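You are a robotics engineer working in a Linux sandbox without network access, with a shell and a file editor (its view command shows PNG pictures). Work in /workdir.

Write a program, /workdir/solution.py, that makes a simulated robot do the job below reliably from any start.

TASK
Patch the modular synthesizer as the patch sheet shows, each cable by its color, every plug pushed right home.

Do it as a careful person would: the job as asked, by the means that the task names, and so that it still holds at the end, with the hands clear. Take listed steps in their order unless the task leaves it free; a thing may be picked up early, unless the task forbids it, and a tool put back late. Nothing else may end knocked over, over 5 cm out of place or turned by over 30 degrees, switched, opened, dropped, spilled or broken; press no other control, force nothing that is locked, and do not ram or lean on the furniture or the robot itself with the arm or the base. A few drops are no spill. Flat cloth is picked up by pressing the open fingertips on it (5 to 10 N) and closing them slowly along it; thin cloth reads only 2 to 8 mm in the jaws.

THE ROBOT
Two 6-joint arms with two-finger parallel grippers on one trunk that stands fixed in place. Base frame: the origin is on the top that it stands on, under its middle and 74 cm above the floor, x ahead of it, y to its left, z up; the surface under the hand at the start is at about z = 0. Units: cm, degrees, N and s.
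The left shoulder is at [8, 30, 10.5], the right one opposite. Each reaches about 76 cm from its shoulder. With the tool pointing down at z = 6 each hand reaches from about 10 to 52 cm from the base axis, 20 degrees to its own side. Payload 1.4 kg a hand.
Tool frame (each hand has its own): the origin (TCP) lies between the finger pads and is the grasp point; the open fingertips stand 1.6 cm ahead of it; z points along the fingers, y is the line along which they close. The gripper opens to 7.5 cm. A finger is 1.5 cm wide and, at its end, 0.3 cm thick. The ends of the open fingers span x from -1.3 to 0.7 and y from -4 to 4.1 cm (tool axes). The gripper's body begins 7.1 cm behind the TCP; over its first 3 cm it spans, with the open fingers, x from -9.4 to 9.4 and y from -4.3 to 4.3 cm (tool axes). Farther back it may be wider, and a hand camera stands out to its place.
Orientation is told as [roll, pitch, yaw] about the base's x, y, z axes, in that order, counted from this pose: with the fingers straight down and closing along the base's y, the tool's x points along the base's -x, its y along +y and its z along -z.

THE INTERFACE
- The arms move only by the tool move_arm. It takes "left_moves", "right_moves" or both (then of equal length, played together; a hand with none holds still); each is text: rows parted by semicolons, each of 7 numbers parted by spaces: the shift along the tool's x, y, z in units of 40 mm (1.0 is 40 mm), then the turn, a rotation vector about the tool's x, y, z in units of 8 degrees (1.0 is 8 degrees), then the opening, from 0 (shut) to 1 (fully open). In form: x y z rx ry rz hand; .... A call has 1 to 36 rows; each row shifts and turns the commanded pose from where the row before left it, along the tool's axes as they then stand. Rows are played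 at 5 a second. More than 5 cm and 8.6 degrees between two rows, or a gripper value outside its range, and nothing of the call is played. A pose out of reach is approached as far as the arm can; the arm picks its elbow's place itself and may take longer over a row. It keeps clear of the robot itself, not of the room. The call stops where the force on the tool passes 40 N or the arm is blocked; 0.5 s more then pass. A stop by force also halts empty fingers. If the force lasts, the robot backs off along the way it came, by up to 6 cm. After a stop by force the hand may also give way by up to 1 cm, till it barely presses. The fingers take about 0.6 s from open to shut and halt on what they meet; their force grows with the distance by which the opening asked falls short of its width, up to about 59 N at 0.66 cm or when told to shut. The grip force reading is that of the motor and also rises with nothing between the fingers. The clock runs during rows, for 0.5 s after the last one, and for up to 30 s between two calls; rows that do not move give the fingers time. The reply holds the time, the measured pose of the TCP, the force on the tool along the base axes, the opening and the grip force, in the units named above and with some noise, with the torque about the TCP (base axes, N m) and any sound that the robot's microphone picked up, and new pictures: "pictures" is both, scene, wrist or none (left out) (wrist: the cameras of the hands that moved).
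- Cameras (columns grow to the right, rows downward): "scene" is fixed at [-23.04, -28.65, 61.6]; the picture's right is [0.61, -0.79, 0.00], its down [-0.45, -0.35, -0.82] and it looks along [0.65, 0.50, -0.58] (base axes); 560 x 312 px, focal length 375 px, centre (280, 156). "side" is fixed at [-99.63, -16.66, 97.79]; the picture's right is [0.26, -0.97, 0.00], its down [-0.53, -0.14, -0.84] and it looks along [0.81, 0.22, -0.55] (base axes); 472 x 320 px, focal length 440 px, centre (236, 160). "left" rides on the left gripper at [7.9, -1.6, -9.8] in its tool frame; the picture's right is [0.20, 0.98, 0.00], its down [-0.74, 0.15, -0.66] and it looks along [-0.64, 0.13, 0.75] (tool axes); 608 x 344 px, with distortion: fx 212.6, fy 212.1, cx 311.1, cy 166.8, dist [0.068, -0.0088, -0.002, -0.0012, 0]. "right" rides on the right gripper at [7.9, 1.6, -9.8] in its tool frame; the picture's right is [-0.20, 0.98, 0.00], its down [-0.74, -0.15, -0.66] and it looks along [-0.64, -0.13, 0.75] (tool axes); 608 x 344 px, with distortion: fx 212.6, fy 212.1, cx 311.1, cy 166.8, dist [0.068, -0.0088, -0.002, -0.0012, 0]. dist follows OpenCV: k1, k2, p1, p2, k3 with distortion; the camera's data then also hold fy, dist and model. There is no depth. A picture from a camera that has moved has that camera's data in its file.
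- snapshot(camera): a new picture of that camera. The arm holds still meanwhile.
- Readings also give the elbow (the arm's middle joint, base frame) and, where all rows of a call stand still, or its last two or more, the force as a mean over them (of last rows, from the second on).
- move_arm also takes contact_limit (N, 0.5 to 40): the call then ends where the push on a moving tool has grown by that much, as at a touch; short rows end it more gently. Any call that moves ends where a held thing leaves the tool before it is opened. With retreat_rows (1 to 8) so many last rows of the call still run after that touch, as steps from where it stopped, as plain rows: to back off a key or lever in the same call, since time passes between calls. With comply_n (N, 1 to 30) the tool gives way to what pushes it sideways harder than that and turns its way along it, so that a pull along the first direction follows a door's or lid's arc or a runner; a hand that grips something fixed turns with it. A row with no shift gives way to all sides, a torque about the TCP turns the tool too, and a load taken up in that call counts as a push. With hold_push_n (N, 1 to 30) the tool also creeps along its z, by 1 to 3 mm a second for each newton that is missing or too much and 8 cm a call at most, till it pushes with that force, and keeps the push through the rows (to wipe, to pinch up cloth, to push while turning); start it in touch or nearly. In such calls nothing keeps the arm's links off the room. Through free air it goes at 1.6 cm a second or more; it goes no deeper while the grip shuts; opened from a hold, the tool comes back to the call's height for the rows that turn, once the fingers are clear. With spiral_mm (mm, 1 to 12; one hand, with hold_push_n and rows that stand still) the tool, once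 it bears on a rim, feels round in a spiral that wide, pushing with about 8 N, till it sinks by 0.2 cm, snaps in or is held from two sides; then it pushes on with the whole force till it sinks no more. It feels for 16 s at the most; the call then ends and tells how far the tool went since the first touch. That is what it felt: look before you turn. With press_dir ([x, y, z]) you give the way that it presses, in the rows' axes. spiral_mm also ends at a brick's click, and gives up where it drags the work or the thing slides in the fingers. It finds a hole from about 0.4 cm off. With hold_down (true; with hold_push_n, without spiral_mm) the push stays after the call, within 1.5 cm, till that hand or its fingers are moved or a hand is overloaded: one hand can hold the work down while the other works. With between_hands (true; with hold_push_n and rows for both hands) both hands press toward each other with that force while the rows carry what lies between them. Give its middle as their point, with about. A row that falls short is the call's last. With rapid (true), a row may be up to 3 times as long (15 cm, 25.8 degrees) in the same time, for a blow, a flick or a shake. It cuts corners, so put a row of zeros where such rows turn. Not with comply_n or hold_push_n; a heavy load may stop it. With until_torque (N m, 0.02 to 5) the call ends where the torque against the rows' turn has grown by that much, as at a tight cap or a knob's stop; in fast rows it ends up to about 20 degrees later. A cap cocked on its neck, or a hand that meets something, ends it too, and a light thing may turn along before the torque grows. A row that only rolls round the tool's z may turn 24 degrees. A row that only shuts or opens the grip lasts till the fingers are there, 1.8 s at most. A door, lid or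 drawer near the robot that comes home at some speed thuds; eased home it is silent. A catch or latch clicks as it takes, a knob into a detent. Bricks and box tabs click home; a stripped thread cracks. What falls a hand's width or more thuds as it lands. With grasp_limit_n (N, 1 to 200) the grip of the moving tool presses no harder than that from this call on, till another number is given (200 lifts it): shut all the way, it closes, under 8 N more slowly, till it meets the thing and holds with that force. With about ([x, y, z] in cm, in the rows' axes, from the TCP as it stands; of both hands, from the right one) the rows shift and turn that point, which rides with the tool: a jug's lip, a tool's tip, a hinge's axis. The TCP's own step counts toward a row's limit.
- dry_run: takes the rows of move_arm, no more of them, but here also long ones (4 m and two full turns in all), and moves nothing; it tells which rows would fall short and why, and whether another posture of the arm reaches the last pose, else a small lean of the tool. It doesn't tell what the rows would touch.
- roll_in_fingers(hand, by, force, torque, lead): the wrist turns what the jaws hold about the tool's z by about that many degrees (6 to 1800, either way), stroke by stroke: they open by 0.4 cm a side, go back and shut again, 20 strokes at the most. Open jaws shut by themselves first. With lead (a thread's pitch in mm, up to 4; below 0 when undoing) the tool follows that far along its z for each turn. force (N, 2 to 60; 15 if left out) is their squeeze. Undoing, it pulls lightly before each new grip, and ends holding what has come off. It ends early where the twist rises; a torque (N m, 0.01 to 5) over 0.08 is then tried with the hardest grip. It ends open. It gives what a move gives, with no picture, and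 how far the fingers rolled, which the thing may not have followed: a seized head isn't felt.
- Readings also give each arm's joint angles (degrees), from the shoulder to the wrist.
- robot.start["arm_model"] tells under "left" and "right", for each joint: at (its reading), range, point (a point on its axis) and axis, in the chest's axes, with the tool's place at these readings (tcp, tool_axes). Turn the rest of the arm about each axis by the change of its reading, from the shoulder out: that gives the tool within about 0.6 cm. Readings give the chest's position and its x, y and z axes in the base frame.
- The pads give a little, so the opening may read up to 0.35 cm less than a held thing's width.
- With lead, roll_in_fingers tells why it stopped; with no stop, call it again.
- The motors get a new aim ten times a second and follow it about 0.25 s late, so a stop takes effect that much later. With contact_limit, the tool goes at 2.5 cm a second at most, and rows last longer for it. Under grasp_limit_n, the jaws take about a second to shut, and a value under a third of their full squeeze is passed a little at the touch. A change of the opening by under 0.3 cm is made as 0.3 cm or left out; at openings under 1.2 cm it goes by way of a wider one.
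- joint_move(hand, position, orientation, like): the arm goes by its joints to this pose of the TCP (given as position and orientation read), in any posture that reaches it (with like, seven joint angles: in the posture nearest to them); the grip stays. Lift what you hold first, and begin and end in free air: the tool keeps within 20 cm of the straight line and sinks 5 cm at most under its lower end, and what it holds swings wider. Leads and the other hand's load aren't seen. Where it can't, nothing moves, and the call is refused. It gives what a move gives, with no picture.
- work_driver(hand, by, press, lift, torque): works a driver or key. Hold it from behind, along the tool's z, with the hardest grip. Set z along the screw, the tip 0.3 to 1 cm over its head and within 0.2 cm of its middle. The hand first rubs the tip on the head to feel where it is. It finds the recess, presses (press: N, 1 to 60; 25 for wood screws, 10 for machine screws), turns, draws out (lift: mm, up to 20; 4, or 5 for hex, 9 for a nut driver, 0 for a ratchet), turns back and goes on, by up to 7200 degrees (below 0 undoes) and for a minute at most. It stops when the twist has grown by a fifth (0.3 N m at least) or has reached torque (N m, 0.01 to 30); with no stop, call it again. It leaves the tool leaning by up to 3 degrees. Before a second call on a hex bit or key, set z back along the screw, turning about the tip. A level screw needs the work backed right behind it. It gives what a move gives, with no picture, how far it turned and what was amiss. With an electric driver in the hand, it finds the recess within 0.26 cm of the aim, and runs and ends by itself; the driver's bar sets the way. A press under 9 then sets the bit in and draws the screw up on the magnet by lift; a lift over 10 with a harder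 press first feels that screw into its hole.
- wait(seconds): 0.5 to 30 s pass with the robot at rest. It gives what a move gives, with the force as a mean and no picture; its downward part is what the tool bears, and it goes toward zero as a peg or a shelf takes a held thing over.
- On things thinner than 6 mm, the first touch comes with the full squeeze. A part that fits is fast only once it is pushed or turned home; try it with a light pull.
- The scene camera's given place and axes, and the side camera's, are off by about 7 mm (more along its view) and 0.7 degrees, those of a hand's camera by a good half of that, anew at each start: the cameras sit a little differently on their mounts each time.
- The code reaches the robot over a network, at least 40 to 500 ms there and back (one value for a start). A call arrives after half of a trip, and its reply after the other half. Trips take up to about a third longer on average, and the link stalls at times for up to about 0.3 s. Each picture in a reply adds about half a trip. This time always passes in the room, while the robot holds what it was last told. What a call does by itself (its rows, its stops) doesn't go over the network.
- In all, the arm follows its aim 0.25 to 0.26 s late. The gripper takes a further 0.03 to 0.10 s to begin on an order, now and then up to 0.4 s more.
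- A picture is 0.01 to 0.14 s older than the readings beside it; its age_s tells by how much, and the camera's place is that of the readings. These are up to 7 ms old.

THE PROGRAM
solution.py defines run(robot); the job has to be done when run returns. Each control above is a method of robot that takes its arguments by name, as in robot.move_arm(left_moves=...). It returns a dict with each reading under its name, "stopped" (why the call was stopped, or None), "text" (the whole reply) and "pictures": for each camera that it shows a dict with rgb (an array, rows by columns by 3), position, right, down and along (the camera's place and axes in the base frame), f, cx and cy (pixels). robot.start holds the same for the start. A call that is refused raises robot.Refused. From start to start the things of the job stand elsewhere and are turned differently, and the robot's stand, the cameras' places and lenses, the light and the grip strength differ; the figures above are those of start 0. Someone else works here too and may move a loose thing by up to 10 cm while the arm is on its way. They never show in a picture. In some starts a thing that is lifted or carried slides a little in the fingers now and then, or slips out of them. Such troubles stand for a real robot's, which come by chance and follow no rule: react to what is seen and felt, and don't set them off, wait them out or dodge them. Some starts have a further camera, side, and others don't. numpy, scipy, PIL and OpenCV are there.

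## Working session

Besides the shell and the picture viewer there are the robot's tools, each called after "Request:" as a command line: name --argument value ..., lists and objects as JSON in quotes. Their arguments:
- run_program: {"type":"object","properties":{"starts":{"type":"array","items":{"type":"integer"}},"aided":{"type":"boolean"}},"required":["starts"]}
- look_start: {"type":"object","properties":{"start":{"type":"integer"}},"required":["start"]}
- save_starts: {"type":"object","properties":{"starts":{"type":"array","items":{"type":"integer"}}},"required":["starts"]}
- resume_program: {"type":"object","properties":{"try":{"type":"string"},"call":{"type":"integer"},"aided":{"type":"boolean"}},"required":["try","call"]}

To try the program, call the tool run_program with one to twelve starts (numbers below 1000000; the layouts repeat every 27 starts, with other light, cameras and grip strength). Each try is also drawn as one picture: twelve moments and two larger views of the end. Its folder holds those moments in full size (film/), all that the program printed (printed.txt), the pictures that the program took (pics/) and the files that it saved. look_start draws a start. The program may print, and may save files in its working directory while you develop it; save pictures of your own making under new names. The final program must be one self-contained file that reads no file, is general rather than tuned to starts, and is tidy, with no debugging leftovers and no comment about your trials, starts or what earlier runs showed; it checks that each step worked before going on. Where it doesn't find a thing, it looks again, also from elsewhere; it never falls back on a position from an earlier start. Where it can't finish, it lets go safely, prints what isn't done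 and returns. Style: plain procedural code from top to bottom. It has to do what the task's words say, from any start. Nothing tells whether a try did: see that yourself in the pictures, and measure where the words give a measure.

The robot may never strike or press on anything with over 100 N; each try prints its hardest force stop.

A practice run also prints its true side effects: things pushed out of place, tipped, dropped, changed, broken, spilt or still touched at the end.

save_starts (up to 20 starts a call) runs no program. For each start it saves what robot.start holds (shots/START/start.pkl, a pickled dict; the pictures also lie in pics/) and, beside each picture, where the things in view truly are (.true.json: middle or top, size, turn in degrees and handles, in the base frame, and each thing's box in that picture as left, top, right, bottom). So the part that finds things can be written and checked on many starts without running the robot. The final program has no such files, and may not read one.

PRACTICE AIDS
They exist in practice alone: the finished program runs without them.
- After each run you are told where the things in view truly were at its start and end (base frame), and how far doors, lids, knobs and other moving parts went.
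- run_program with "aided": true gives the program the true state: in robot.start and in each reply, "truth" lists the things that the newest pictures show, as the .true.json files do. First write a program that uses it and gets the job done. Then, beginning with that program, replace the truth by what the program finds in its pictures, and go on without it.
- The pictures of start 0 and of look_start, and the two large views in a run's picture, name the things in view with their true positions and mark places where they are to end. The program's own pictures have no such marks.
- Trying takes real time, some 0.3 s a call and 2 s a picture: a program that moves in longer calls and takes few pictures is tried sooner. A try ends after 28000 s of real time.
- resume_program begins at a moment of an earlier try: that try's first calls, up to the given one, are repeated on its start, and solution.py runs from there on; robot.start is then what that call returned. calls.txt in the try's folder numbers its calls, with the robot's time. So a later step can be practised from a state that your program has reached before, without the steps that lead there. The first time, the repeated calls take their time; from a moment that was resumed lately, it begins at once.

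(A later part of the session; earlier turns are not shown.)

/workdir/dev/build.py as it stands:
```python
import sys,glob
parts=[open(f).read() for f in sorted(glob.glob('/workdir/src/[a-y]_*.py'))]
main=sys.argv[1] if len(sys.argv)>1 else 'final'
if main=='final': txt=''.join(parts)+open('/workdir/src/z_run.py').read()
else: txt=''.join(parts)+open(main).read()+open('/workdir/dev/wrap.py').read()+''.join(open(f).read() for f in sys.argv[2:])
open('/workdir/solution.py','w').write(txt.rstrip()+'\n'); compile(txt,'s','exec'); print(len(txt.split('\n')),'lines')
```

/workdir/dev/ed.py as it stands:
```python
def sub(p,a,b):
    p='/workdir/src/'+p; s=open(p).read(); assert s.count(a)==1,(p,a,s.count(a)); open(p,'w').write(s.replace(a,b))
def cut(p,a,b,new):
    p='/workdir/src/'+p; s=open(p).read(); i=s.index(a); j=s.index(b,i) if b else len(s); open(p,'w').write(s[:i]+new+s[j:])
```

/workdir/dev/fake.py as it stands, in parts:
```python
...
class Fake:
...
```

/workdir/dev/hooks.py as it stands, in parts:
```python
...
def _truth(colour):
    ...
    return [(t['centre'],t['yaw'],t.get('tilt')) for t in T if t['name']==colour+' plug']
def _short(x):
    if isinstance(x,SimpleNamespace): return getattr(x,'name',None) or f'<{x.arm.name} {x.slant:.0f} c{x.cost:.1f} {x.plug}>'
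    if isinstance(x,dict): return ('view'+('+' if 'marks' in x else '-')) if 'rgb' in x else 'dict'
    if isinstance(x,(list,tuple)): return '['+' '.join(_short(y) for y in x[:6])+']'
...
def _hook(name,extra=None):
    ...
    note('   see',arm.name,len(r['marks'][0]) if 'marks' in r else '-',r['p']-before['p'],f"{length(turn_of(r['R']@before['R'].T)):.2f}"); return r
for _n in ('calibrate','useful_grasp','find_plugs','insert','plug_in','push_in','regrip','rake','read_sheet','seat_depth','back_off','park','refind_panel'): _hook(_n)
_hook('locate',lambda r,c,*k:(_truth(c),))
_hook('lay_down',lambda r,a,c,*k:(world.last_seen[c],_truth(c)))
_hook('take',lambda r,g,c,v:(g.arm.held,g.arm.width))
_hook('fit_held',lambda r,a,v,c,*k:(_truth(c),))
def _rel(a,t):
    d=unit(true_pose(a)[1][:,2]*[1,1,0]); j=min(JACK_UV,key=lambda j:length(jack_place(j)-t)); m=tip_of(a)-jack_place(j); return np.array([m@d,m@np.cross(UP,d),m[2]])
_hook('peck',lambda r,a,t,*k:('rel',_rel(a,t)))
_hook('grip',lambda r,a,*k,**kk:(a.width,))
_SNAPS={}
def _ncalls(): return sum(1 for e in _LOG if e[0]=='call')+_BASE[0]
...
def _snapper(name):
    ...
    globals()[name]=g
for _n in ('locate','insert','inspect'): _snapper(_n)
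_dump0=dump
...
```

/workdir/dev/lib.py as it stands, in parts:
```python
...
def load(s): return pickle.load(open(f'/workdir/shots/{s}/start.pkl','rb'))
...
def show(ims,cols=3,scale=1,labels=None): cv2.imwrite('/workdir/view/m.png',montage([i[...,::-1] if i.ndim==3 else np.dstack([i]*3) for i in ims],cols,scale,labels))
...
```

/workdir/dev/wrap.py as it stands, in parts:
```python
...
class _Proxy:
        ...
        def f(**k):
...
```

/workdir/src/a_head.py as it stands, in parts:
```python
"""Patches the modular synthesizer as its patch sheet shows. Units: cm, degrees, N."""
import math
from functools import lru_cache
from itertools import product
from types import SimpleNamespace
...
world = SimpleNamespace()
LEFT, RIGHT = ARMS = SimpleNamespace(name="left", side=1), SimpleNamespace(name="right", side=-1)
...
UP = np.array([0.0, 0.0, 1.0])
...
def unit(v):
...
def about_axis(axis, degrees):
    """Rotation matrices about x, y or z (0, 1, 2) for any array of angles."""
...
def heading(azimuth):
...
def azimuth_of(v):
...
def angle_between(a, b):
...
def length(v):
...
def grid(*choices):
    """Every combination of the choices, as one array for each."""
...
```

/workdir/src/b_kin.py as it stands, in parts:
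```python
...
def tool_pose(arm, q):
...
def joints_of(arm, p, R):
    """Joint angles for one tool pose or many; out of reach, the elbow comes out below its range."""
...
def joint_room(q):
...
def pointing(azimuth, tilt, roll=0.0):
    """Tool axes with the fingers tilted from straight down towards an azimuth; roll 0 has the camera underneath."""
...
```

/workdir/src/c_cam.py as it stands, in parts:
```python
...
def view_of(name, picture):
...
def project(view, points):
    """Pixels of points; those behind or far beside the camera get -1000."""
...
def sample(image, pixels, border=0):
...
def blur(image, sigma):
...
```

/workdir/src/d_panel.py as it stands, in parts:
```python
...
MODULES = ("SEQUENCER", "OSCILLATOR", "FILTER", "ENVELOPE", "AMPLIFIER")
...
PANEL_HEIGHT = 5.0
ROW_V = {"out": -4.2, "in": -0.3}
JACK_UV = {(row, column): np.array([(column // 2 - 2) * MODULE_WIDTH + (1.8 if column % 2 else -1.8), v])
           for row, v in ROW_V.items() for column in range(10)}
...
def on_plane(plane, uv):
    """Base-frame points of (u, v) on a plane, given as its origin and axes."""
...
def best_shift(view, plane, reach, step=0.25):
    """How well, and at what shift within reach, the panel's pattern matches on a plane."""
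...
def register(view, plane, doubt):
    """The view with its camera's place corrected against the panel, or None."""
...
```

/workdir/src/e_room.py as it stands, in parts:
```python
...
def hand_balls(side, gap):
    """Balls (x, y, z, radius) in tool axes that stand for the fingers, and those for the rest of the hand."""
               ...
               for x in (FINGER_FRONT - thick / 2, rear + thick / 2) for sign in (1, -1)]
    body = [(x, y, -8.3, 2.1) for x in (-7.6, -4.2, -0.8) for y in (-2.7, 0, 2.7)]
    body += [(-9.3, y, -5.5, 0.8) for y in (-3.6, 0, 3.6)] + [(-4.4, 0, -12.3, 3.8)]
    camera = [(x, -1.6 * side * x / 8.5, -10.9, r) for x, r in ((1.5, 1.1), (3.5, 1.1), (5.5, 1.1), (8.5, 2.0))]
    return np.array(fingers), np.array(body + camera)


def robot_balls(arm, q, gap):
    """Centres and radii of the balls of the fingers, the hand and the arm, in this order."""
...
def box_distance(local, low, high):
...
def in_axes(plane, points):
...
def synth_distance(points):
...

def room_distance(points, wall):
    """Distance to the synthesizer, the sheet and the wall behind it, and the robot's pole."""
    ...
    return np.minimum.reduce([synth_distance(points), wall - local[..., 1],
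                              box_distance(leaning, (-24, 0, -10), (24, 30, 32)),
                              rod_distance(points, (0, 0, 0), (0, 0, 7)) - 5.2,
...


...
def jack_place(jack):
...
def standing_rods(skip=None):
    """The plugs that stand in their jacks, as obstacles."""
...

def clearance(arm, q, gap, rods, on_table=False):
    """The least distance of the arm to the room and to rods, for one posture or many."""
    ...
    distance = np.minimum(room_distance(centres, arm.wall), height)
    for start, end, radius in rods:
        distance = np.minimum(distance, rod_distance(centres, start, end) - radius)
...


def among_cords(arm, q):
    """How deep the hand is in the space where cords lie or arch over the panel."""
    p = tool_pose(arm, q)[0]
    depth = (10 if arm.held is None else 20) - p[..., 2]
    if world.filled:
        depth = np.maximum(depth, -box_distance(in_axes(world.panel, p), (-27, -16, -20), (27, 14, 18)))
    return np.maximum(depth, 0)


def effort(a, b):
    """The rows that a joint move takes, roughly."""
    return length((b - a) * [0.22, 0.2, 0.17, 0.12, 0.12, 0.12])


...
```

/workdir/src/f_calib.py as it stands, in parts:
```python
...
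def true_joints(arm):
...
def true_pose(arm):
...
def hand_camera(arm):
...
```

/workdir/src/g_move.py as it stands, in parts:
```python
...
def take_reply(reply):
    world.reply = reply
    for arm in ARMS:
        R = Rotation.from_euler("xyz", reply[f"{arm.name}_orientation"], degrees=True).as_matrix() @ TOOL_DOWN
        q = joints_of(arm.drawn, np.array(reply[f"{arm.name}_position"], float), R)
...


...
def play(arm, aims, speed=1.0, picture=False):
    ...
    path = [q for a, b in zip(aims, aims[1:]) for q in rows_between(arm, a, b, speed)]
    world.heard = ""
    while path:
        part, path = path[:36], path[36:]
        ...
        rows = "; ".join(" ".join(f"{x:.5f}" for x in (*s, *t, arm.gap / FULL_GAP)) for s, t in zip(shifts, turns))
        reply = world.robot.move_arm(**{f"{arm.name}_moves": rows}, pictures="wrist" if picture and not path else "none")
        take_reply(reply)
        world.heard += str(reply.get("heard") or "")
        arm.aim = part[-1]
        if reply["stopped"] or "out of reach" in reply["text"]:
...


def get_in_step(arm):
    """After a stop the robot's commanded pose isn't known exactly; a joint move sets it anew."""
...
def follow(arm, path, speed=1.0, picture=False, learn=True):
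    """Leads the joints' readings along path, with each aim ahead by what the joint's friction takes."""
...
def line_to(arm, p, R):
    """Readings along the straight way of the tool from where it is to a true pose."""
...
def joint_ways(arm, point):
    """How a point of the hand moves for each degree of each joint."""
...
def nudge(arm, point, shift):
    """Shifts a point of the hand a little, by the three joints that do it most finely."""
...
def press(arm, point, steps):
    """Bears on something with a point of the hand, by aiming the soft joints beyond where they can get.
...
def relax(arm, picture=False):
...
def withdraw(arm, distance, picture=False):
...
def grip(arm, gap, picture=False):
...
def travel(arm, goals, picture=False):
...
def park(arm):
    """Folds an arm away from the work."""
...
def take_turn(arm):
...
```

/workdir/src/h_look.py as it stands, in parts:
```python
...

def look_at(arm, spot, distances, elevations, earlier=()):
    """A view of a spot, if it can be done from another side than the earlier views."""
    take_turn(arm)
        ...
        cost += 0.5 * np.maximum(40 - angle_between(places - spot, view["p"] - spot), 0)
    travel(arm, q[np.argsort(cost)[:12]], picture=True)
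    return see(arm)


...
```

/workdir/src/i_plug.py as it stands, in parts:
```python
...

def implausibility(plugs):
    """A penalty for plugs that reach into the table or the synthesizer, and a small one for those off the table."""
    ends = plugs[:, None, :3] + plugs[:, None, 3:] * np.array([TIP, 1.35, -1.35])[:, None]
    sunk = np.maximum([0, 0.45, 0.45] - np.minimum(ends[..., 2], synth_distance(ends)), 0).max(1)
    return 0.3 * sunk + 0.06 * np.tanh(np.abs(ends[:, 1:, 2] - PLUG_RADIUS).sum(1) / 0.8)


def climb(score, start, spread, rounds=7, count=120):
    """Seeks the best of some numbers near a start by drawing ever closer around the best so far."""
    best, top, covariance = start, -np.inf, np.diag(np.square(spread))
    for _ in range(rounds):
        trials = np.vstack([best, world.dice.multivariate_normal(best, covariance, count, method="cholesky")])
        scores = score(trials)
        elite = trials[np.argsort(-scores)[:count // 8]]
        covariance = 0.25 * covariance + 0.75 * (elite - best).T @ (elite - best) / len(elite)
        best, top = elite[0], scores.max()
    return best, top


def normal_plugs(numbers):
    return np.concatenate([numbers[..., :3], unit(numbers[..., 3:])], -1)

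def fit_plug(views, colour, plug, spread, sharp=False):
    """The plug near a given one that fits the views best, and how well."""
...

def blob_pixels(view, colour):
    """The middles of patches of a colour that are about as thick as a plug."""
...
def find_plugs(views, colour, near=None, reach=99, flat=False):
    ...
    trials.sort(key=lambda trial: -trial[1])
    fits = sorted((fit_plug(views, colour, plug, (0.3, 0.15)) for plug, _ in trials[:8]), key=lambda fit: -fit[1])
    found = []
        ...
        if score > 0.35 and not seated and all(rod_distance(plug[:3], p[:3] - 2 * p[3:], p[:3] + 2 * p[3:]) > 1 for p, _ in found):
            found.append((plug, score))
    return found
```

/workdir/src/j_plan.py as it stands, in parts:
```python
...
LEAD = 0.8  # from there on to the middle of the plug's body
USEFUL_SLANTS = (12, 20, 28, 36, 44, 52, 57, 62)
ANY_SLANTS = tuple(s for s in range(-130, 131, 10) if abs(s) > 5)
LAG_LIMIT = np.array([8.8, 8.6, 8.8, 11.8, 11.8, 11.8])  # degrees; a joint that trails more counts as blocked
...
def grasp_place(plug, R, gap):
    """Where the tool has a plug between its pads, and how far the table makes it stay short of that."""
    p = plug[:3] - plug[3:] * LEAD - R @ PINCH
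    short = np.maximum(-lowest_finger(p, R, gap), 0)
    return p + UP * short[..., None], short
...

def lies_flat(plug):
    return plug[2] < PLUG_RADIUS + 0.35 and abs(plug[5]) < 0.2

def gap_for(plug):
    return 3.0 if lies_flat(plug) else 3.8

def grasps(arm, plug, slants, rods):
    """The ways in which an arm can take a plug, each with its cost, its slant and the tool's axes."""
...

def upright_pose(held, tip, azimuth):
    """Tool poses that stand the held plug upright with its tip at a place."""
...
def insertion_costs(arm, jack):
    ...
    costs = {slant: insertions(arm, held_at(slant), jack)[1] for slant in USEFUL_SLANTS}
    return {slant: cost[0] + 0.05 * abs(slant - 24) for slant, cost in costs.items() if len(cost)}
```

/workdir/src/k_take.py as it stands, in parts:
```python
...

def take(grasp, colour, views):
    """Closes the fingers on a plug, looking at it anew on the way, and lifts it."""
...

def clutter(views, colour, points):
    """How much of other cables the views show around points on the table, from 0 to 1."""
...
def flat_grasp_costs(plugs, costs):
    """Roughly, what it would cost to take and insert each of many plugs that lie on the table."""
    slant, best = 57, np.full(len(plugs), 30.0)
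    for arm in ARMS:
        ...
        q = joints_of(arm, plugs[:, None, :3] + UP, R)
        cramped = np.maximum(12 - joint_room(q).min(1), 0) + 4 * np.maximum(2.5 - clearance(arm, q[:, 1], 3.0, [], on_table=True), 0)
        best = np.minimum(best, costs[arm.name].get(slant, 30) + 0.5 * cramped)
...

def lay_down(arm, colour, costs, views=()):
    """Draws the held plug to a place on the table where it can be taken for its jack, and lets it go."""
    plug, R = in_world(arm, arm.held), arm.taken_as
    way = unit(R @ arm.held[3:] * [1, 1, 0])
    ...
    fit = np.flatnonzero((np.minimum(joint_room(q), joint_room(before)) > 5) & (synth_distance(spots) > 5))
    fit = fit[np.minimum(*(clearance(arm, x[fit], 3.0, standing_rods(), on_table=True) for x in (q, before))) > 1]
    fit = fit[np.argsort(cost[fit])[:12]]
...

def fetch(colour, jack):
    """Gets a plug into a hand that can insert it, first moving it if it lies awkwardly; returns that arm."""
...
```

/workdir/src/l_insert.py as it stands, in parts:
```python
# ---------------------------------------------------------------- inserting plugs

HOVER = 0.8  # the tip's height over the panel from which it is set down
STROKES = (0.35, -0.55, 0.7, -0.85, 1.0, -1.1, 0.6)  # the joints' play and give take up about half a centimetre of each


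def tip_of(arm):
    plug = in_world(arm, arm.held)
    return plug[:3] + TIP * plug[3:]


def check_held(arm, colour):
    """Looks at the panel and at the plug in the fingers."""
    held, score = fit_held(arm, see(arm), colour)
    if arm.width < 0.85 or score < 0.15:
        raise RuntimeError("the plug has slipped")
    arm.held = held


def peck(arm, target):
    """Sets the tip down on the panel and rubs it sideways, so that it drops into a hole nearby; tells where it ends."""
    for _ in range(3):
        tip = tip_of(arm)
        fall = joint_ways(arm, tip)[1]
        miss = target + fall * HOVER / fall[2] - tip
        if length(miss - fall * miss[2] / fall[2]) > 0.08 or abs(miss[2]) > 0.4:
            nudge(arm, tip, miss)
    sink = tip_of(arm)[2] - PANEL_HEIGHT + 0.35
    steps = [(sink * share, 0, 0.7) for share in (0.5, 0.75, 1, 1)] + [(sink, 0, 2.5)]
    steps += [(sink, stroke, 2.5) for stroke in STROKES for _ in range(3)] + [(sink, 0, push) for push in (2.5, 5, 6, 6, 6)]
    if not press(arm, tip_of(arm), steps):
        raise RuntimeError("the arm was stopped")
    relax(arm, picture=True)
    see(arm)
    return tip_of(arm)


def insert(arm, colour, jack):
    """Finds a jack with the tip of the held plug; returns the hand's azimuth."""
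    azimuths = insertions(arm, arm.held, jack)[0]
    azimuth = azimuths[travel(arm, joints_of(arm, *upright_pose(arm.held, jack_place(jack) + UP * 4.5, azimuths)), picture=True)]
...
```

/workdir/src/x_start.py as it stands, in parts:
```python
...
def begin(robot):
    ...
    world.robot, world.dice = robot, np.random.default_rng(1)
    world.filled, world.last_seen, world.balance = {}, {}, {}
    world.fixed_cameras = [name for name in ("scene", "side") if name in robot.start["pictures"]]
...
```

```bash
cd /workdir && python3 - <<'E'
import sys; sys.path.insert(0,'dev')
from ed import *
# hand model: flare belongs to the fingers
sub('e_room.py','''    body = [(x, y, -8.3, 2.1) for x in (-7.6, -4.2, -0.8) for y in (-2.7, 0, 2.7)]
    body += [(-9.3, y, -5.5, 0.8) for y in (-3.6, 0, 3.6)] + [(-4.4, 0, -12.3, 3.8)]
''','''    fingers += [(-9.3, y, -5.5, 0.8) for y in (-3.6, 0, 3.6)]
    body = [(x, y, -8.3, 2.1) for x in (-7.6, -4.2, -0.8) for y in (-2.7, 0, 2.7)] + [(-4.4, 0, -12.3, 3.8)]
''')
sub('e_room.py','''def room_distance(points, wall):''','''def floor_under(points):
    """The height of what lies below points: the panel or the table."""
    return PANEL_HEIGHT * (np.abs(in_axes(world.panel, points)[..., :2]) < (20.3, 6.8)).all(-1)


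def room_distance(points, wall):''')
sub('e_room.py','(-24, 0, -10), (24, 30, 32)','(-28, 0, -10), (28, 30, 32)')
cut('e_room.py','def clearance(','    for start, end, radius in rods:','''def clearance(arm, q, gap, rods, floor=None):
    """The least distance of the arm to the room and to rods, for one posture or many; the fingers may touch a given floor."""
    centres, radii = robot_balls(arm, q, gap)
    raised, fingers = centres.copy(), slice(len(hand_balls(1, 1)[0]))
    if floor is not None:
        raised[..., fingers, 2] = np.maximum(raised[..., fingers, 2], floor + radii[fingers] + (1.2 if floor else 3))
    distance = np.minimum(room_distance(raised, arm.wall), raised[..., 2])
''')
cut('e_room.py','def among_cords(','def effort(','''def among_cords(arm, q):
    """How deep the hand is where cords lie or arch over the panel, or how far it hoists or strains the cable it holds."""
    p = tool_pose(arm, q)[0]
    depth = 10 - p[..., 2] if arm.held is None else np.abs(p[..., 2] - 13) - 3
    if world.filled:
        depth = np.maximum(depth, -box_distance(in_axes(world.panel, p), (-27, -16, -20), (27, 14, 18 if arm.held is None else 8)))
    for jack in (jack for jack, colour in world.filled.items() if arm.held is not None and colour == arm.colour):
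        depth = np.maximum(depth, 5 * (length(p - jack_place(jack)) - 24))
    return np.maximum(depth, 0)


''')
# plugs
cut('i_plug.py','def implausibility(','def climb(','''def implausibility(plugs):
    """A penalty for plugs that reach into the table or the synthesizer, and small ones for those that don't rest on them."""
    ends = plugs[:, None, :3] + plugs[:, None, 3:] * np.array([TIP, 1.35, -1.35])[:, None]
    sunk = np.maximum([0, 0.45, 0.45] - np.minimum(ends[..., 2], synth_distance(ends)), 0).max(1)
    heights = ends[..., 2] - floor_under(ends) - PLUG_RADIUS
    return 0.3 * sunk + 0.04 * np.tanh(np.abs(heights[:, 1:]).sum(1) / 0.8) + 0.08 * np.tanh(np.maximum(heights[:, 0], 0) / 0.8)


def lies_flat(plug):
    return plug[2] - floor_under(plug[:3]) < PLUG_RADIUS + 0.45 and abs(plug[5]) < 0.22


def settled(plug):
    """A plug that lies nearly flat, laid quite flat."""
    if not lies_flat(plug):
        return plug
    return normal_plugs(np.r_[plug[:2], floor_under(plug[:3]) + PLUG_RADIUS, plug[3:5], 0])


''')
cut('i_plug.py','def fit_plug(','def blob_pixels(','''def fit_plug(views, colour, plug):
    """The plug near a given one that fits the views best, and how well."""
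    def score(trials):
        plugs = normal_plugs(trials)
        return np.mean([likeness(view, colour, plugs) for view in views], 0) - implausibility(plugs)

    best, top = climb(score, plug, np.repeat((0.3, 0.15), 3))
    return normal_plugs(best), top


def refit_plug(view, colour, plug):
    """The plug, shifted and turned only in the ways that one view can tell, and how well it fits then."""
    normal = UP if lies_flat(plug) else unit(plug[:3] - view["p"])
    across = unit(np.cross(normal, plug[3:]))
    changes = np.array([[*(0.5 * across), 0, 0, 0], [*(0.5 * np.cross(normal, across)), 0, 0, 0], [0, 0, 0, *(0.08 * across)]])

    def score(shares):
        plugs = normal_plugs(plug + shares @ changes)
        return 0.7 * likeness(view, colour, plugs) + 0.3 * likeness(view, colour, plugs, True) - 0.005 * (shares ** 2).sum(-1)

    best, top = climb(score, np.zeros(3), np.ones(3))
    return normal_plugs(plug + best @ changes), top


''')
sub('i_plug.py','fit_plug(views, colour, plug, (0.3, 0.15))','fit_plug(views, colour, plug)')
sub('i_plug.py','found.append((plug, score))\n    return found','found.append((settled(plug), score))\n    return found')
# planning
cut('j_plan.py','def lies_flat(','def gap_for(','')
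sub('j_plan.py','USEFUL_SLANTS = (12, 20, 28, 36, 44, 52, 57, 62)\nANY_SLANTS = tuple(s for s in range(-130, 131, 10) if abs(s) > 5)','USEFUL_SLANTS = (12, 20, 28, 36, 44, 50, 56, 61)\nANY_SLANTS = tuple(s for s in range(-140, 141, 10) if s)')
sub('j_plan.py','''how far the table makes it stay short of that."""
    p = plug[:3] - plug[3:] * LEAD - R @ PINCH
    short = np.maximum(-lowest_finger(p, R, gap), 0)''','''how far the floor makes it stay short of that."""
    p = plug[:3] - plug[3:] * LEAD - R @ PINCH
    short = np.maximum(floor_under(plug[:3]) - lowest_finger(p, R, gap), 0)''')
cut('j_plan.py','def grasps(','def upright_pose(','''def grasps(arm, plug, slants, rods, skew=0):
    """The ways in which an arm can take a plug, each with its cost; with a skew, the fingers turn it as they close."""
    slant, spin = grid(slants, np.arange(0, 360, 7.5))
    gap, R = gap_for(plug) + abs(skew) / 30, about_axis(2, skew) @ grasp_axes(plug, slant, spin)
    p, short = grasp_place(plug, R, gap)
    q, gate = joints_of(arm, p, R), joints_of(arm, p + 5 * way_out(R), R)
    room = np.minimum(joint_room(q), joint_room(gate) + 2)
    fit = np.flatnonzero((room > 2.5) & (short < 0.8) & (R[:, 2, 2] < -0.3))
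    clear = np.minimum(clearance(arm, q[fit], gap, rods, floor_under(plug[:3])), clearance(arm, gate[fit], gap, rods) - 0.5)
    cost = (4 * np.maximum(1 - clear, 0) + 0.2 * np.maximum(10 - room[fit], 0) + 5 * short[fit] + 0.01 * np.abs(q[fit, 4])
            + 0.05 * abs(skew))
    return [SimpleNamespace(arm=arm, plug=plug, slant=slant[i], R=R[i], gap=gap, cost=c)
            for i, c in zip(fit[clear > 0.1], cost[clear > 0.1])]


''')
sub('j_plan.py','cost[0] + 0.05 * abs(slant - 24) for','cost[0] + 0.05 * abs(slant - 24) + 0.3 * max(slant - 56, 0) for')
# taking
cut('k_take.py','def take(','def clutter(','''def take(grasp, colour):
    """Closes the fingers on a plug, looking at it anew on the way, and lifts it."""
    arm, plug, R, gap = grasp.arm, grasp.plug, grasp.R, grasp.gap
    take_turn(arm)
    arm.gap = gap
    travel(arm, [joints_of(arm, grasp_place(plug, R, gap)[0] + 5 * way_out(R), R)], picture=True)
    for off in (2.2, 0):
        refit, score = refit_plug(see(arm), colour, plug)
        if score < 0.35:
            raise RuntimeError("the plug is not where it was")
        plug, R = refit, swing(plug[3:], refit[3:]) @ R
        follow(arm, line_to(arm, grasp_place(plug, R, gap)[0] + off * way_out(R), R), speed=0.3, picture=off > 0)
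    if lies_flat(plug):
        press(arm, true_pose(arm)[0], [(0.3, 0, 0.7), (0.6, 0, 0.7), (0.6, 0, 0.7)])
    p, R = true_pose(arm)
    middle = (plug[:3] - p) @ R
    if lies_flat(plug):
        middle += R[2] * (PLUG_RADIUS + lowest_finger(p, R, gap) - plug[2])
    grip(arm, 0)
    if not 0.85 < arm.width < 1.35:
        raise RuntimeError("the fingers did not close on the plug's body")
    arm.held = normal_plugs(np.r_[middle, plug[3:] @ R] * [1, 0, 1, 1, 0, 1])
    arm.colour, arm.taken_as = colour, R
    withdraw(arm, 4)


''')
sub('k_take.py','slant, best = 57,','slant, best = 56,')
sub('k_take.py','[], on_table=True)','[], 0)')
sub('k_take.py','standing_rods(), on_table=True)','standing_rods(), 0)')
cut('k_take.py','def fetch(',None,'''def any_grasp(plugs):
    """The best grasp on one of the plugs, whatever can be done with it."""
    for skews in ((0,), (-20, 20), (-40, 40), (-60, 60)):
        options = [grasp for arm, plug, skew in product(ARMS, plugs, skews)
                   for grasp in grasps(arm, plug, ANY_SLANTS, obstacles(plug, plugs), skew)]
        if options:
            return min(options, key=lambda grasp: grasp.cost + 0.03 * angle_between(grasp.R[:, 2], -UP) + world.dice.uniform(0, 0.5))
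    raise RuntimeError("the plug is out of reach")


def fetch(colour, jack):
    """Gets a plug into a hand that can insert it, first moving it if it lies awkwardly; returns that arm."""
    costs = {arm.name: insertion_costs(arm, jack) for arm in ARMS}
    for _ in range(5):
        plugs, views = locate(colour)
        grasp = useful_grasp(plugs, costs)
        if grasp:
            take(grasp, colour)
            return grasp.arm
        grasp = any_grasp(plugs)
        take(grasp, colour)
        lay_down(grasp.arm, costs, views)
    raise RuntimeError("the plug will not lie within reach")
''')
sub('k_take.py','def lay_down(arm, colour, costs, views=()):','def lay_down(arm, costs, views=()):')
sub('k_take.py','plug, R = in_world(arm, arm.held), arm.taken_as','plug, R, colour = in_world(arm, arm.held), arm.taken_as, arm.colour')
sub('g_move.py','''    world.heard = ""\n''','')
sub('g_move.py','''        world.heard += str(reply.get("heard") or "")\n''','')
sub('g_move.py','''    world.reply = reply
''','''    world.reply = reply
    world.snapped |= "snap" in str(reply.get("heard"))
''')
sub('x_start.py','world.filled, world.last_seen, world.balance = {}, {}, {}','world.filled, world.last_seen, world.balance, world.snapped = {}, {}, {}, False')
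open('src/l_insert.py','w').write('''# ---------------------------------------------------------------- inserting plugs

HOVER = 0.8  # the tip's height over the panel from which it is set down
STROKES = (0.35, -0.55, 0.7, -0.85, 1.0, -1.1, 0.6)  # the joints' play and give take up about half a centimetre of each


def tip_of(arm):
    plug = in_world(arm, arm.held)
    return plug[:3] + TIP * plug[3:]


def check_held(arm):
    """Looks at the panel and at the plug in the fingers."""
    held, score = fit_held(arm, see(arm), arm.colour)
    if arm.width < 0.85 or score < 0.15:
        raise RuntimeError("the plug has slipped")
    arm.held = held


def carry(arm, jack):
    """Brings the held plug upright over a jack; returns the hand's azimuth."""
    azimuths = insertions(arm, arm.held, jack)[0]
    if len(azimuths) and arm.colour not in world.filled.values():
        # Coming low and from the front, it draws the cable's other plug onto the open table.
        back, tilt = grid((20, 16), (50, 35, 20, 5))
        fronts = on_plane(world.panel, (JACK_UV[jack][0], 0)) - world.panel[1][:, 1] * back[:, None] + UP * 7
        q = joints_of(arm, fronts, pointing(azimuths[0], tilt))
        q = q[(joint_room(q) > 5) & (clearance(arm, q, arm.width, standing_rods()) > 2.5)]
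        if len(q):
            travel(arm, q)
    return azimuths[travel(arm, joints_of(arm, *upright_pose(arm.held, jack_place(jack) + UP * 4.5, azimuths)), picture=True)]


def set_down(arm, target, azimuth, rub):
    """Sets the tip down on the panel and maybe rubs it sideways, so that it drops into a hole nearby; tells where it ends."""
    follow(arm, line_to(arm, *upright_pose(arm.held, target + UP * HOVER, azimuth)), speed=0.3, picture=True)
    check_held(arm)
    for _ in range(3):
        tip = tip_of(arm)
        fall = joint_ways(arm, tip)[1]
        miss = target + fall * HOVER / fall[2] - tip
        if length(miss - fall * miss[2] / fall[2]) > (0.08 if rub else 0.4) or abs(miss[2]) > 0.4:
            nudge(arm, tip, miss)
    sink = tip_of(arm)[2] - target[2] + (0.35 if rub else 0.6)
    steps = [(sink * share, 0, 0.7) for share in (0.5, 0.75, 1, 1)] + [(sink, 0, 2.5)]
    if rub:
        steps += [(sink, stroke, 2.5) for stroke in STROKES for _ in range(3)] + [(sink, 0, push) for push in (2.5, 5, 6, 6)]
    if not press(arm, tip_of(arm), steps + steps[-1:]):
        raise RuntimeError("the arm was stopped")
    relax(arm, picture=True)
    see(arm)
    return tip_of(arm)


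def insert(arm, jack):
    """Finds a jack with the tip of the held plug; returns the hand's azimuth."""
    azimuth, place = carry(arm, jack), jack_place(jack)
    check_held(arm)
    # Pictures tell least about where the tip is along the line of sight, so that is the way to search.
    # The height at which the tip seems to meet the bare panel tells where to begin.
    level = set_down(arm, place + heading(azimuth + 90), azimuth, rub=False)[2] - PANEL_HEIGHT
    sight = unit(tip_of(arm) - hand_camera(arm)["p"])
    offsets = np.arange(-1.2, 1.21, 0.04)
    seeming = 0.04 + offsets * sight[2] / length(sight[:2])
    chances = 1 / ((1 + ((offsets + 0.1) / 0.45) ** 2) * (1 + ((seeming - level) / 0.15) ** 2)) ** 2
    for _ in range(10):
        shift = offsets[np.argmax(blur(chances, 2))] - 0.05
        miss = set_down(arm, place + shift * heading(azimuth) + level * UP, azimuth, rub=True) - place
        if miss[2] < level - 0.22 and abs(miss @ heading(azimuth + 90)) < 0.3:
            world.filled[jack] = arm.colour
            return azimuth
        for passed, share in ((shift, 0.6), (miss @ heading(azimuth), 0.85)):
            chances *= 1 - share * np.exp(-((offsets - passed) / 0.13) ** 4)
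    raise RuntimeError("the plug did not find the jack")


def push_in(arm, jack):
    """Pushes ever harder, as far as the arm can, until the plug snaps home, and lets it go."""
    most = min(strength(arm, true_joints(arm), jack_place(jack)), FIRM)
    for push in np.unique(np.minimum([11, 18, 24, FIRM], most)):
        if world.snapped or not press(arm, jack_place(jack), [(0.1, stroke, push) for stroke in (0, 0.1, 0.1, -0.1, -0.1, 0, 0)]):
            break
    relax(arm)
    grip(arm, 2.6)
    arm.held = None


def pushing_pose(arm, jack, azimuth):
    slant = pushing_slant(arm, jack, np.array([azimuth]))[0][0]
    return upright_pose(held_at(slant), jack_place(jack) - UP * 0.6, azimuth)


def reach_for_standing(jack):
    """Brings open fingers over the plug that stands in a jack; returns the arm and the hand's azimuth."""
    options = [(cost + world.dice.uniform(0, 1.5), arm.side, azimuth) for arm in ARMS for slant in (24, 36)
               for azimuth, cost in zip(*insertions(arm, held_at(slant), jack))]
    if not options:
        raise RuntimeError("the jack is out of reach")
    _, side, azimuth = min(options)
    arm = LEFT if side == LEFT.side else RIGHT
    take_turn(arm)
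    arm.gap = 2.6
    p, R = pushing_pose(arm, jack, azimuth)
    travel(arm, [joints_of(arm, p + 5 * way_out(R), R)], picture=True)
    see(arm)
    return arm, azimuth


def regrip(arm, jack, azimuth):
    """Takes a plug that stands in its jack from more above, where the arm can push harder."""
    get_in_step(arm)
    follow(arm, line_to(arm, *pushing_pose(arm, jack, azimuth)), speed=0.4, picture=True)
    see(arm)
    follow(arm, line_to(arm, *pushing_pose(arm, jack, azimuth)), speed=0.4)
    grip(arm, 0)
    if not 0.85 < arm.width < 1.5:
        world.last_seen[world.filled.pop(jack)] = jack_place(jack)
        raise RuntimeError("the plug has fallen out")


def plug_in(colour, jack):
    """Puts a plug of a colour into a jack, unless one stands there, and pushes it until it snaps home."""
    world.snapped = False
    if jack in world.filled:
        arm, azimuth = reach_for_standing(jack)
    else:
        arm = fetch(colour, jack)
        azimuth = insert(arm, jack)
        push_in(arm, jack)
    if not world.snapped:
        regrip(arm, jack, azimuth)
        push_in(arm, jack)
    world.last_seen[colour] = on_plane(world.panel, (JACK_UV[jack][0], -13)) * [1, 1, 0]
    withdraw(arm, 5, picture=True)
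    see(arm)
    if not world.snapped:
        raise RuntimeError("the plug did not snap home")


def back_off(jack):
    """After a mishap: the hand at work lays down what it holds and rises."""
    for arm in (arm for arm in ARMS if not arm.parked):
        if arm.held is not None and arm.width > 0.5 and jack not in world.filled:
            withdraw(arm, 4)
            lay_down(arm, {arm.name: insertion_costs(arm, jack) for arm in ARMS})
            continue
        if arm.held is not None:
            world.last_seen[arm.colour], arm.held = true_pose(arm)[0] * [1, 1, 0], None
        get_in_step(arm)
        relax(arm)
        grip(arm, max(arm.gap, 2.6))
        if among_cords(arm, true_joints(arm)) > 0:
            withdraw(arm, 5)


def connect(colour, jack):
    """Tries several times to get a plug home in a jack; tells whether it did."""
    for _ in range(6):
        try:
            plug_in(colour, jack)
            return True
        except RuntimeError:
            if world.snapped:
                return True
        with suppress(RuntimeError):
            back_off(jack)
    return False
''')
sub('a_head.py','import math\n','import math\nfrom contextlib import suppress\n')
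open('src/m_sheet.py','w').write('''# ---------------------------------------------------------------- the patch sheet
# The sheet leans behind the synthesizer. It shows the panel with a dot on each jack in use, and a list of the cables below.

LIST_UV = np.array([(-17.3, -8.9 - 1.5 * line) for line in range(5)])


def sheet_plane(back, yaw):
    axes = world.room[1] @ about_axis(2, yaw) @ about_axis(0, 60)
    return on_plane(world.room, (0, back)) - UP * PANEL_HEIGHT + axes[:, 1] * 21.2, axes


def coloured_spots(view, plane, spots):
    """For each colour, which of some spots of the sheet has it; None unless that is clear."""
    def colours(uv):
        return sample(np.float32(view["rgb"]), project(view, on_plane(plane, uv)))

    paper = np.percentile(colours(np.column_stack(grid(np.arange(-14, 15), np.arange(-15, -8, 0.7)))), 80, axis=0)
    inks = colours(spots[:, None] + 0.2 * heading(np.arange(0, 360, 60))[:, :2]).mean(1) / paper
    hue, saturation, value = cv2.cvtColor(np.float32(inks)[None], cv2.COLOR_RGB2HSV)[0].T
    scores = {colour: saturation * np.minimum(3 * value, 1) * (1 - (((hue - own + 180) % 360 - 180) / 36) ** 2) for colour, own in HUES.items()}
    scores["white"] = 1.5 * (inks.min(1) - 0.55)
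    best = {colour: int(np.argmax(score)) for colour, score in scores.items()}
    clear = all(np.sort(score)[-1] > 0.15 + max(np.sort(score)[-2], 0.05) for score in scores.values())
    return best if clear and len(set(best.values())) == len(COLOURS) else None


def patch_shown(view):
    """The cables' colours and their two jacks, in the order of the sheet's list, or None."""
    planes = [sheet_plane(back, yaw) for back in (6, 9, 12) for yaw in (-7, 0, 7)]
    _, shift, plane = max(((*best_shift(view, plane, 10.0), plane) for plane in planes), key=lambda match: match[0])
    plane = on_plane(plane, shift), plane[1]
    view = register(view, plane, (6, 2))
    if view is None:
        return None
    rows = {row: coloured_spots(view, plane, np.array([JACK_UV[row, column] for column in range(10)])) for row in ROW_V}
    lines = coloured_spots(view, plane, LIST_UV)
    if not (lines and all(rows.values())):
        return None
    return [(colour, [(row, rows[row][colour]) for row in ROW_V]) for colour in sorted(lines, key=lines.get)]


def read_sheet():
    middle, views = on_plane(sheet_plane(10, 0), (0, -4)), []
    for arm in 3 * sorted(ARMS, key=lambda arm: length(middle - arm.base) + 12 * arm.parked):
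        with suppress(RuntimeError):
            views.append(look_at(arm, middle, (32, 38), (10, 25, 40), views, facing=azimuth_of(world.room[1][:, 1])))
            for view in [views[-1], *map(snapshot, world.fixed_cameras if len(views) > 2 else ())]:
                patch = patch_shown(view)
                if patch:
                    return patch
    raise RuntimeError("the patch sheet could not be read")
''')
sub('h_look.py','def look_at(arm, spot, distances, elevations, earlier=()):\n    """A view of a spot, if it can be done from another side than the earlier views."""','def look_at(arm, spot, distances, elevations, earlier=(), facing=None):\n    """A view of a spot; if it can be done, from another side than the earlier views, and facing an azimuth."""')
sub('h_look.py','''    travel(arm, q[np.argsort(cost)[:12]], picture=True)''','''    if facing is not None:
        cost += 0.5 * angle_between((spot - places) * [1, 1, 0], heading(facing))
    travel(arm, q[np.argsort(cost)[:12]], picture=True)''')
E
cat > dev/t21.py <<'E'
from lib import *
ims=[]; ok=0; tot=0; ref=None
for s in range(0,40):
    st=load(s); begin(Fake(st))
    for name in world.fixed_cameras:
        v=view_of(name,st['pictures'][name]); p=patch_shown(v); tot+=1
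        if p:
            ok+=1
            if p!=ref: print(s,name,p); ref=p
print(ok,tot)
st=load(22); begin(Fake(st)); view=view_of('scene',st['pictures']['scene'])
planes = [sheet_plane(back, yaw) for back in (6, 9, 12) for yaw in (-7, 0, 7)]
_, shift, plane = max(((*best_shift(view, plane, 10.0), plane) for plane in planes), key=lambda match: match[0])
plane = on_plane(plane, shift), plane[1]; f=register(view,plane,(6,2))
u,w=np.meshgrid(np.arange(-22,22,0.05),np.arange(8,-18,-0.05)); im=sample(f['rgb'],project(f,on_plane(plane,np.stack([u,w],-1)))).copy()
for uv in [*JACK_UV.values(),*LIST_UV]: cv2.circle(im,(int((uv[0]+22)/.05),int((8-uv[1])/.05)),4,(255,0,255),1)
show([im],1,1)
E
cd dev && python3 t21.py
```

```text
0 scene [('yellow', [('out', 0), ('in', 2)]), ('red', [('out', 2), ('in', 4)]), ('green', [('out', 1), ('in', 6)]), ('blue', [('out', 4), ('in', 8)]), ('white', [('out', 6), ('in', 9)])]
41 80
```

View /workdir/view/m.png

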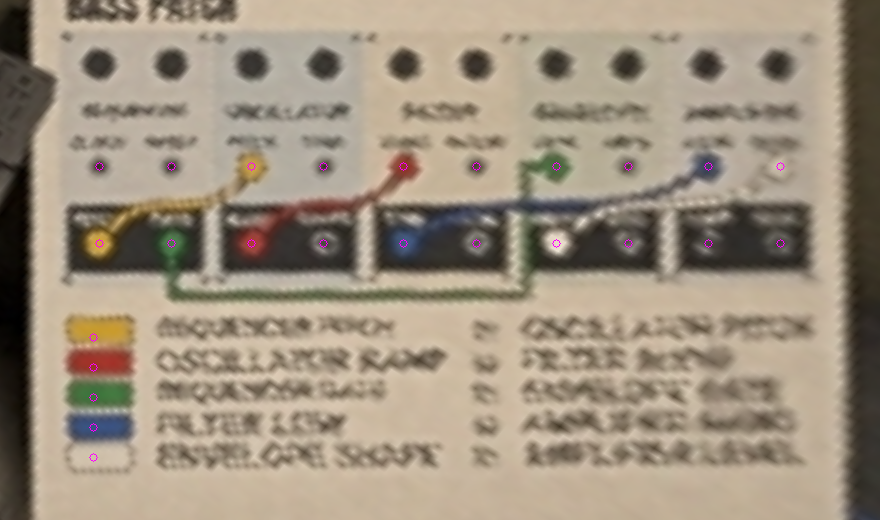

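```bash
cd /workdir && sed -i 's/(-17.3, -8.9 - 1.5 \* line)/(-17.0, -8.5 - 1.6 * line)/' src/m_sheet.py && cat > src/z_run.py <<'E'
def prepare():
    """Calibrates both arms against the panel and reads the sheet; returns the colour that belongs in each jack."""
    for arm in sorted(ARMS, key=lambda arm: -length(arm.base - world.panel[0])):
        calibrate(arm)
    pin_panel()
    return {jack: colour for colour, jacks in read_sheet() for jack in jacks}


def run(robot):
    begin(robot)
    try:
        wanted = prepare()
    except RuntimeError as trouble:
        print(f"Nothing is patched: {trouble}.")
        return
    undone = dict(wanted)
    for _ in range(2):
        undone = {jack: colour for jack, colour in undone.items() if not connect(colour, jack)}
    for arm in ARMS:
        if not arm.parked:
            with suppress(RuntimeError):
                park(arm)
    for (row, column), colour in undone.items():
        print(f"Not done: the {colour} plug in {row}put {column % 2 + 1} of the {MODULES[column // 2]}.")
E
python3 - <<'E'
s=open('/workdir/dev/hooks.py').read()
s=s.replace("_hook('lay_down',lambda r,a,c,*k:(world.last_seen[c],_truth(c)))","_hook('lay_down',lambda r,a,*k:(world.last_seen[a.colour],_truth(a.colour)))")
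s=s.replace("_hook('take',lambda r,g,c,v:","_hook('take',lambda r,g,c:")
s=s.replace("_hook('peck',lambda r,a,t,*k:('rel',_rel(a,t)))","_hook('set_down',lambda r,a,t,*k,**kk:('rel',_rel(a,t),[x for x in _truth(a.colour) if length(np.array(x[0])-t)<7]))\n_hook('carry',lambda r,a,*k:(_truth(a.colour),))\n_hook('refit_plug')")
s=s.replace("'plug_in','push_in'","'plug_in','connect','push_in'").replace("_hook('grip',lambda r,a,*k,**kk:(a.width,))\n","")
s=s.replace("for _n in ('locate','insert','inspect'): _snapper(_n)","for _n in ('connect','plug_in','insert','inspect'): _snapper(_n)")
s=s.replace("def _short(x):\n","def _short(x):\n    if isinstance(x,SimpleNamespace) and hasattr(x,'slant'): return f'<{x.arm.name} s{x.slant:.0f} t{angle_between(x.R[:,2],-UP):.0f} c{x.cost:.1f} {x.plug}>'\n")
open('/workdir/dev/hooks.py','w').write(s)
E
cat dev/dry.py dev/fake.py; python3 dev/build.py src/z_run.py dev/hooks.py
```

```text
import sys,pickle,os,shutil,time
os.makedirs('/tmp/dry',exist_ok=True); os.chdir('/tmp/dry')
exec(open('/workdir/solution.py').read()); exec(open('/workdir/dev/fake.py').read())
st=pickle.load(open(f'/workdir/shots/{sys.argv[1]}/start.pkl','rb'))
run(Fake(st)); print(open('notes.txt').read()[-int(sys.argv[2]):])
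# kinematic stand-in for dry checks
class Fake:
    class Refused(Exception): pass
    def __init__(s,st):
        s.start=st; s.P={h:(np.array(st[h+'_position']),Rotation.from_euler('xyz',st[h+'_orientation'],degrees=True).as_matrix()@TOOL_DOWN) for h in ("left","right")}; s.w={h:7.49 for h in ("left","right")}; s.t=0; s.n=0
    def rep(s):
        r=dict(s.start); r['text']=''; r['clock']=s.t; s.n+=1
        for h,(p,R) in s.P.items():
            r[h+'_position']=p; r[h+'_orientation']=Rotation.from_matrix(R@TOOL_DOWN).as_euler('xyz',degrees=True); r[h+'_grip_width']=s.w[h]
        return r
    def snapshot(s,camera): return {'pictures':s.start['pictures']}
    def move_arm(s,pictures=None,**k):
        for a,t in k.items():
            h=a.split('_')[0]; p,R=s.P[h]; rows=t.split(';'); assert len(rows)<=36
            for row in rows:
                v=np.array(row.split(),float); assert length(v[:3])*4<=5 and length(v[3:6])*8<=8.6
                p,R=p+R@v[:3]*4,R@turn(v[3:6]*8); s.t+=.2; s.w[h]=v[6]*7.5
            s.P[h]=p,R; s.t+=.5
        return s.rep()
1682 lines
```

Request:
run_program --starts '[5]' --aided true

```text
start 5: the program ran to its end; ended at 2735 s after 888 calls; force stops 0; side effects: none; picture: runs/030_start5/film.png
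truly, at the start (base frame, cm): yellow patch cable middle [31.2, 25.2, 0.3]; yellow plug middle [20.1, 22.3, 0.6], turned -58.0 degrees; yellow plug middle [22.1, 19.1, 0.6], turned -58.0 degrees; red patch cable middle [36.6, 43.5, 0.3]; red plug middle [25.3, 43.8, 0.6], turned -82.0 degrees; red plug middle [25.8, 40.0, 0.6], turned -82.0 degrees; green patch cable middle [46.0, 23.5, 0.3]; green plug middle [33.6, 24.9, 0.6], turned -95.0 degrees; green plug middle [33.3, 21.1, 0.6], turned -95.0 degrees; blue patch cable middle [52.5, -29.5, 0.3]; blue plug middle [41.4, -32.0, 0.6], turned -67.0 degrees; blue plug middle [42.9, -35.5, 0.6], turned -67.0 degrees; white patch cable middle [36.1, -17.3, 0.3]; white plug middle [25.7, -12.7, 0.6], turned -80.0 degrees; white plug middle [26.4, -16.4, 0.6], turned -80.0 degrees; modular synthesizer middle [49.9, 1.1, 3.2], turned -91.0 degrees
truly, at the end (base frame, cm): yellow patch cable middle [45.9, 15.0, 7.3]; red patch cable middle [48.3, 8.9, 8.4]; red plug middle [49.5, 2.9, 6.2], turned 44.0 degrees; red plug middle [45.8, 10.6, 6.2], turned -106.0 degrees; green patch cable middle [46.2, 9.3, 8.8]; blue patch cable middle [52.8, -3.4, 11.9]; blue plug middle [49.3, -12.2, 6.2], turned -118.0 degrees; blue plug middle [45.7, 3.0, 6.2], turned -68.0 degrees; white patch cable middle [48.7, -11.5, 9.3]; white plug middle [45.5, -4.6, 6.2], turned -53.0 degrees
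Not done: the green plug in input 1 of the ENVELOPE.
cpu 114 calls 888
```

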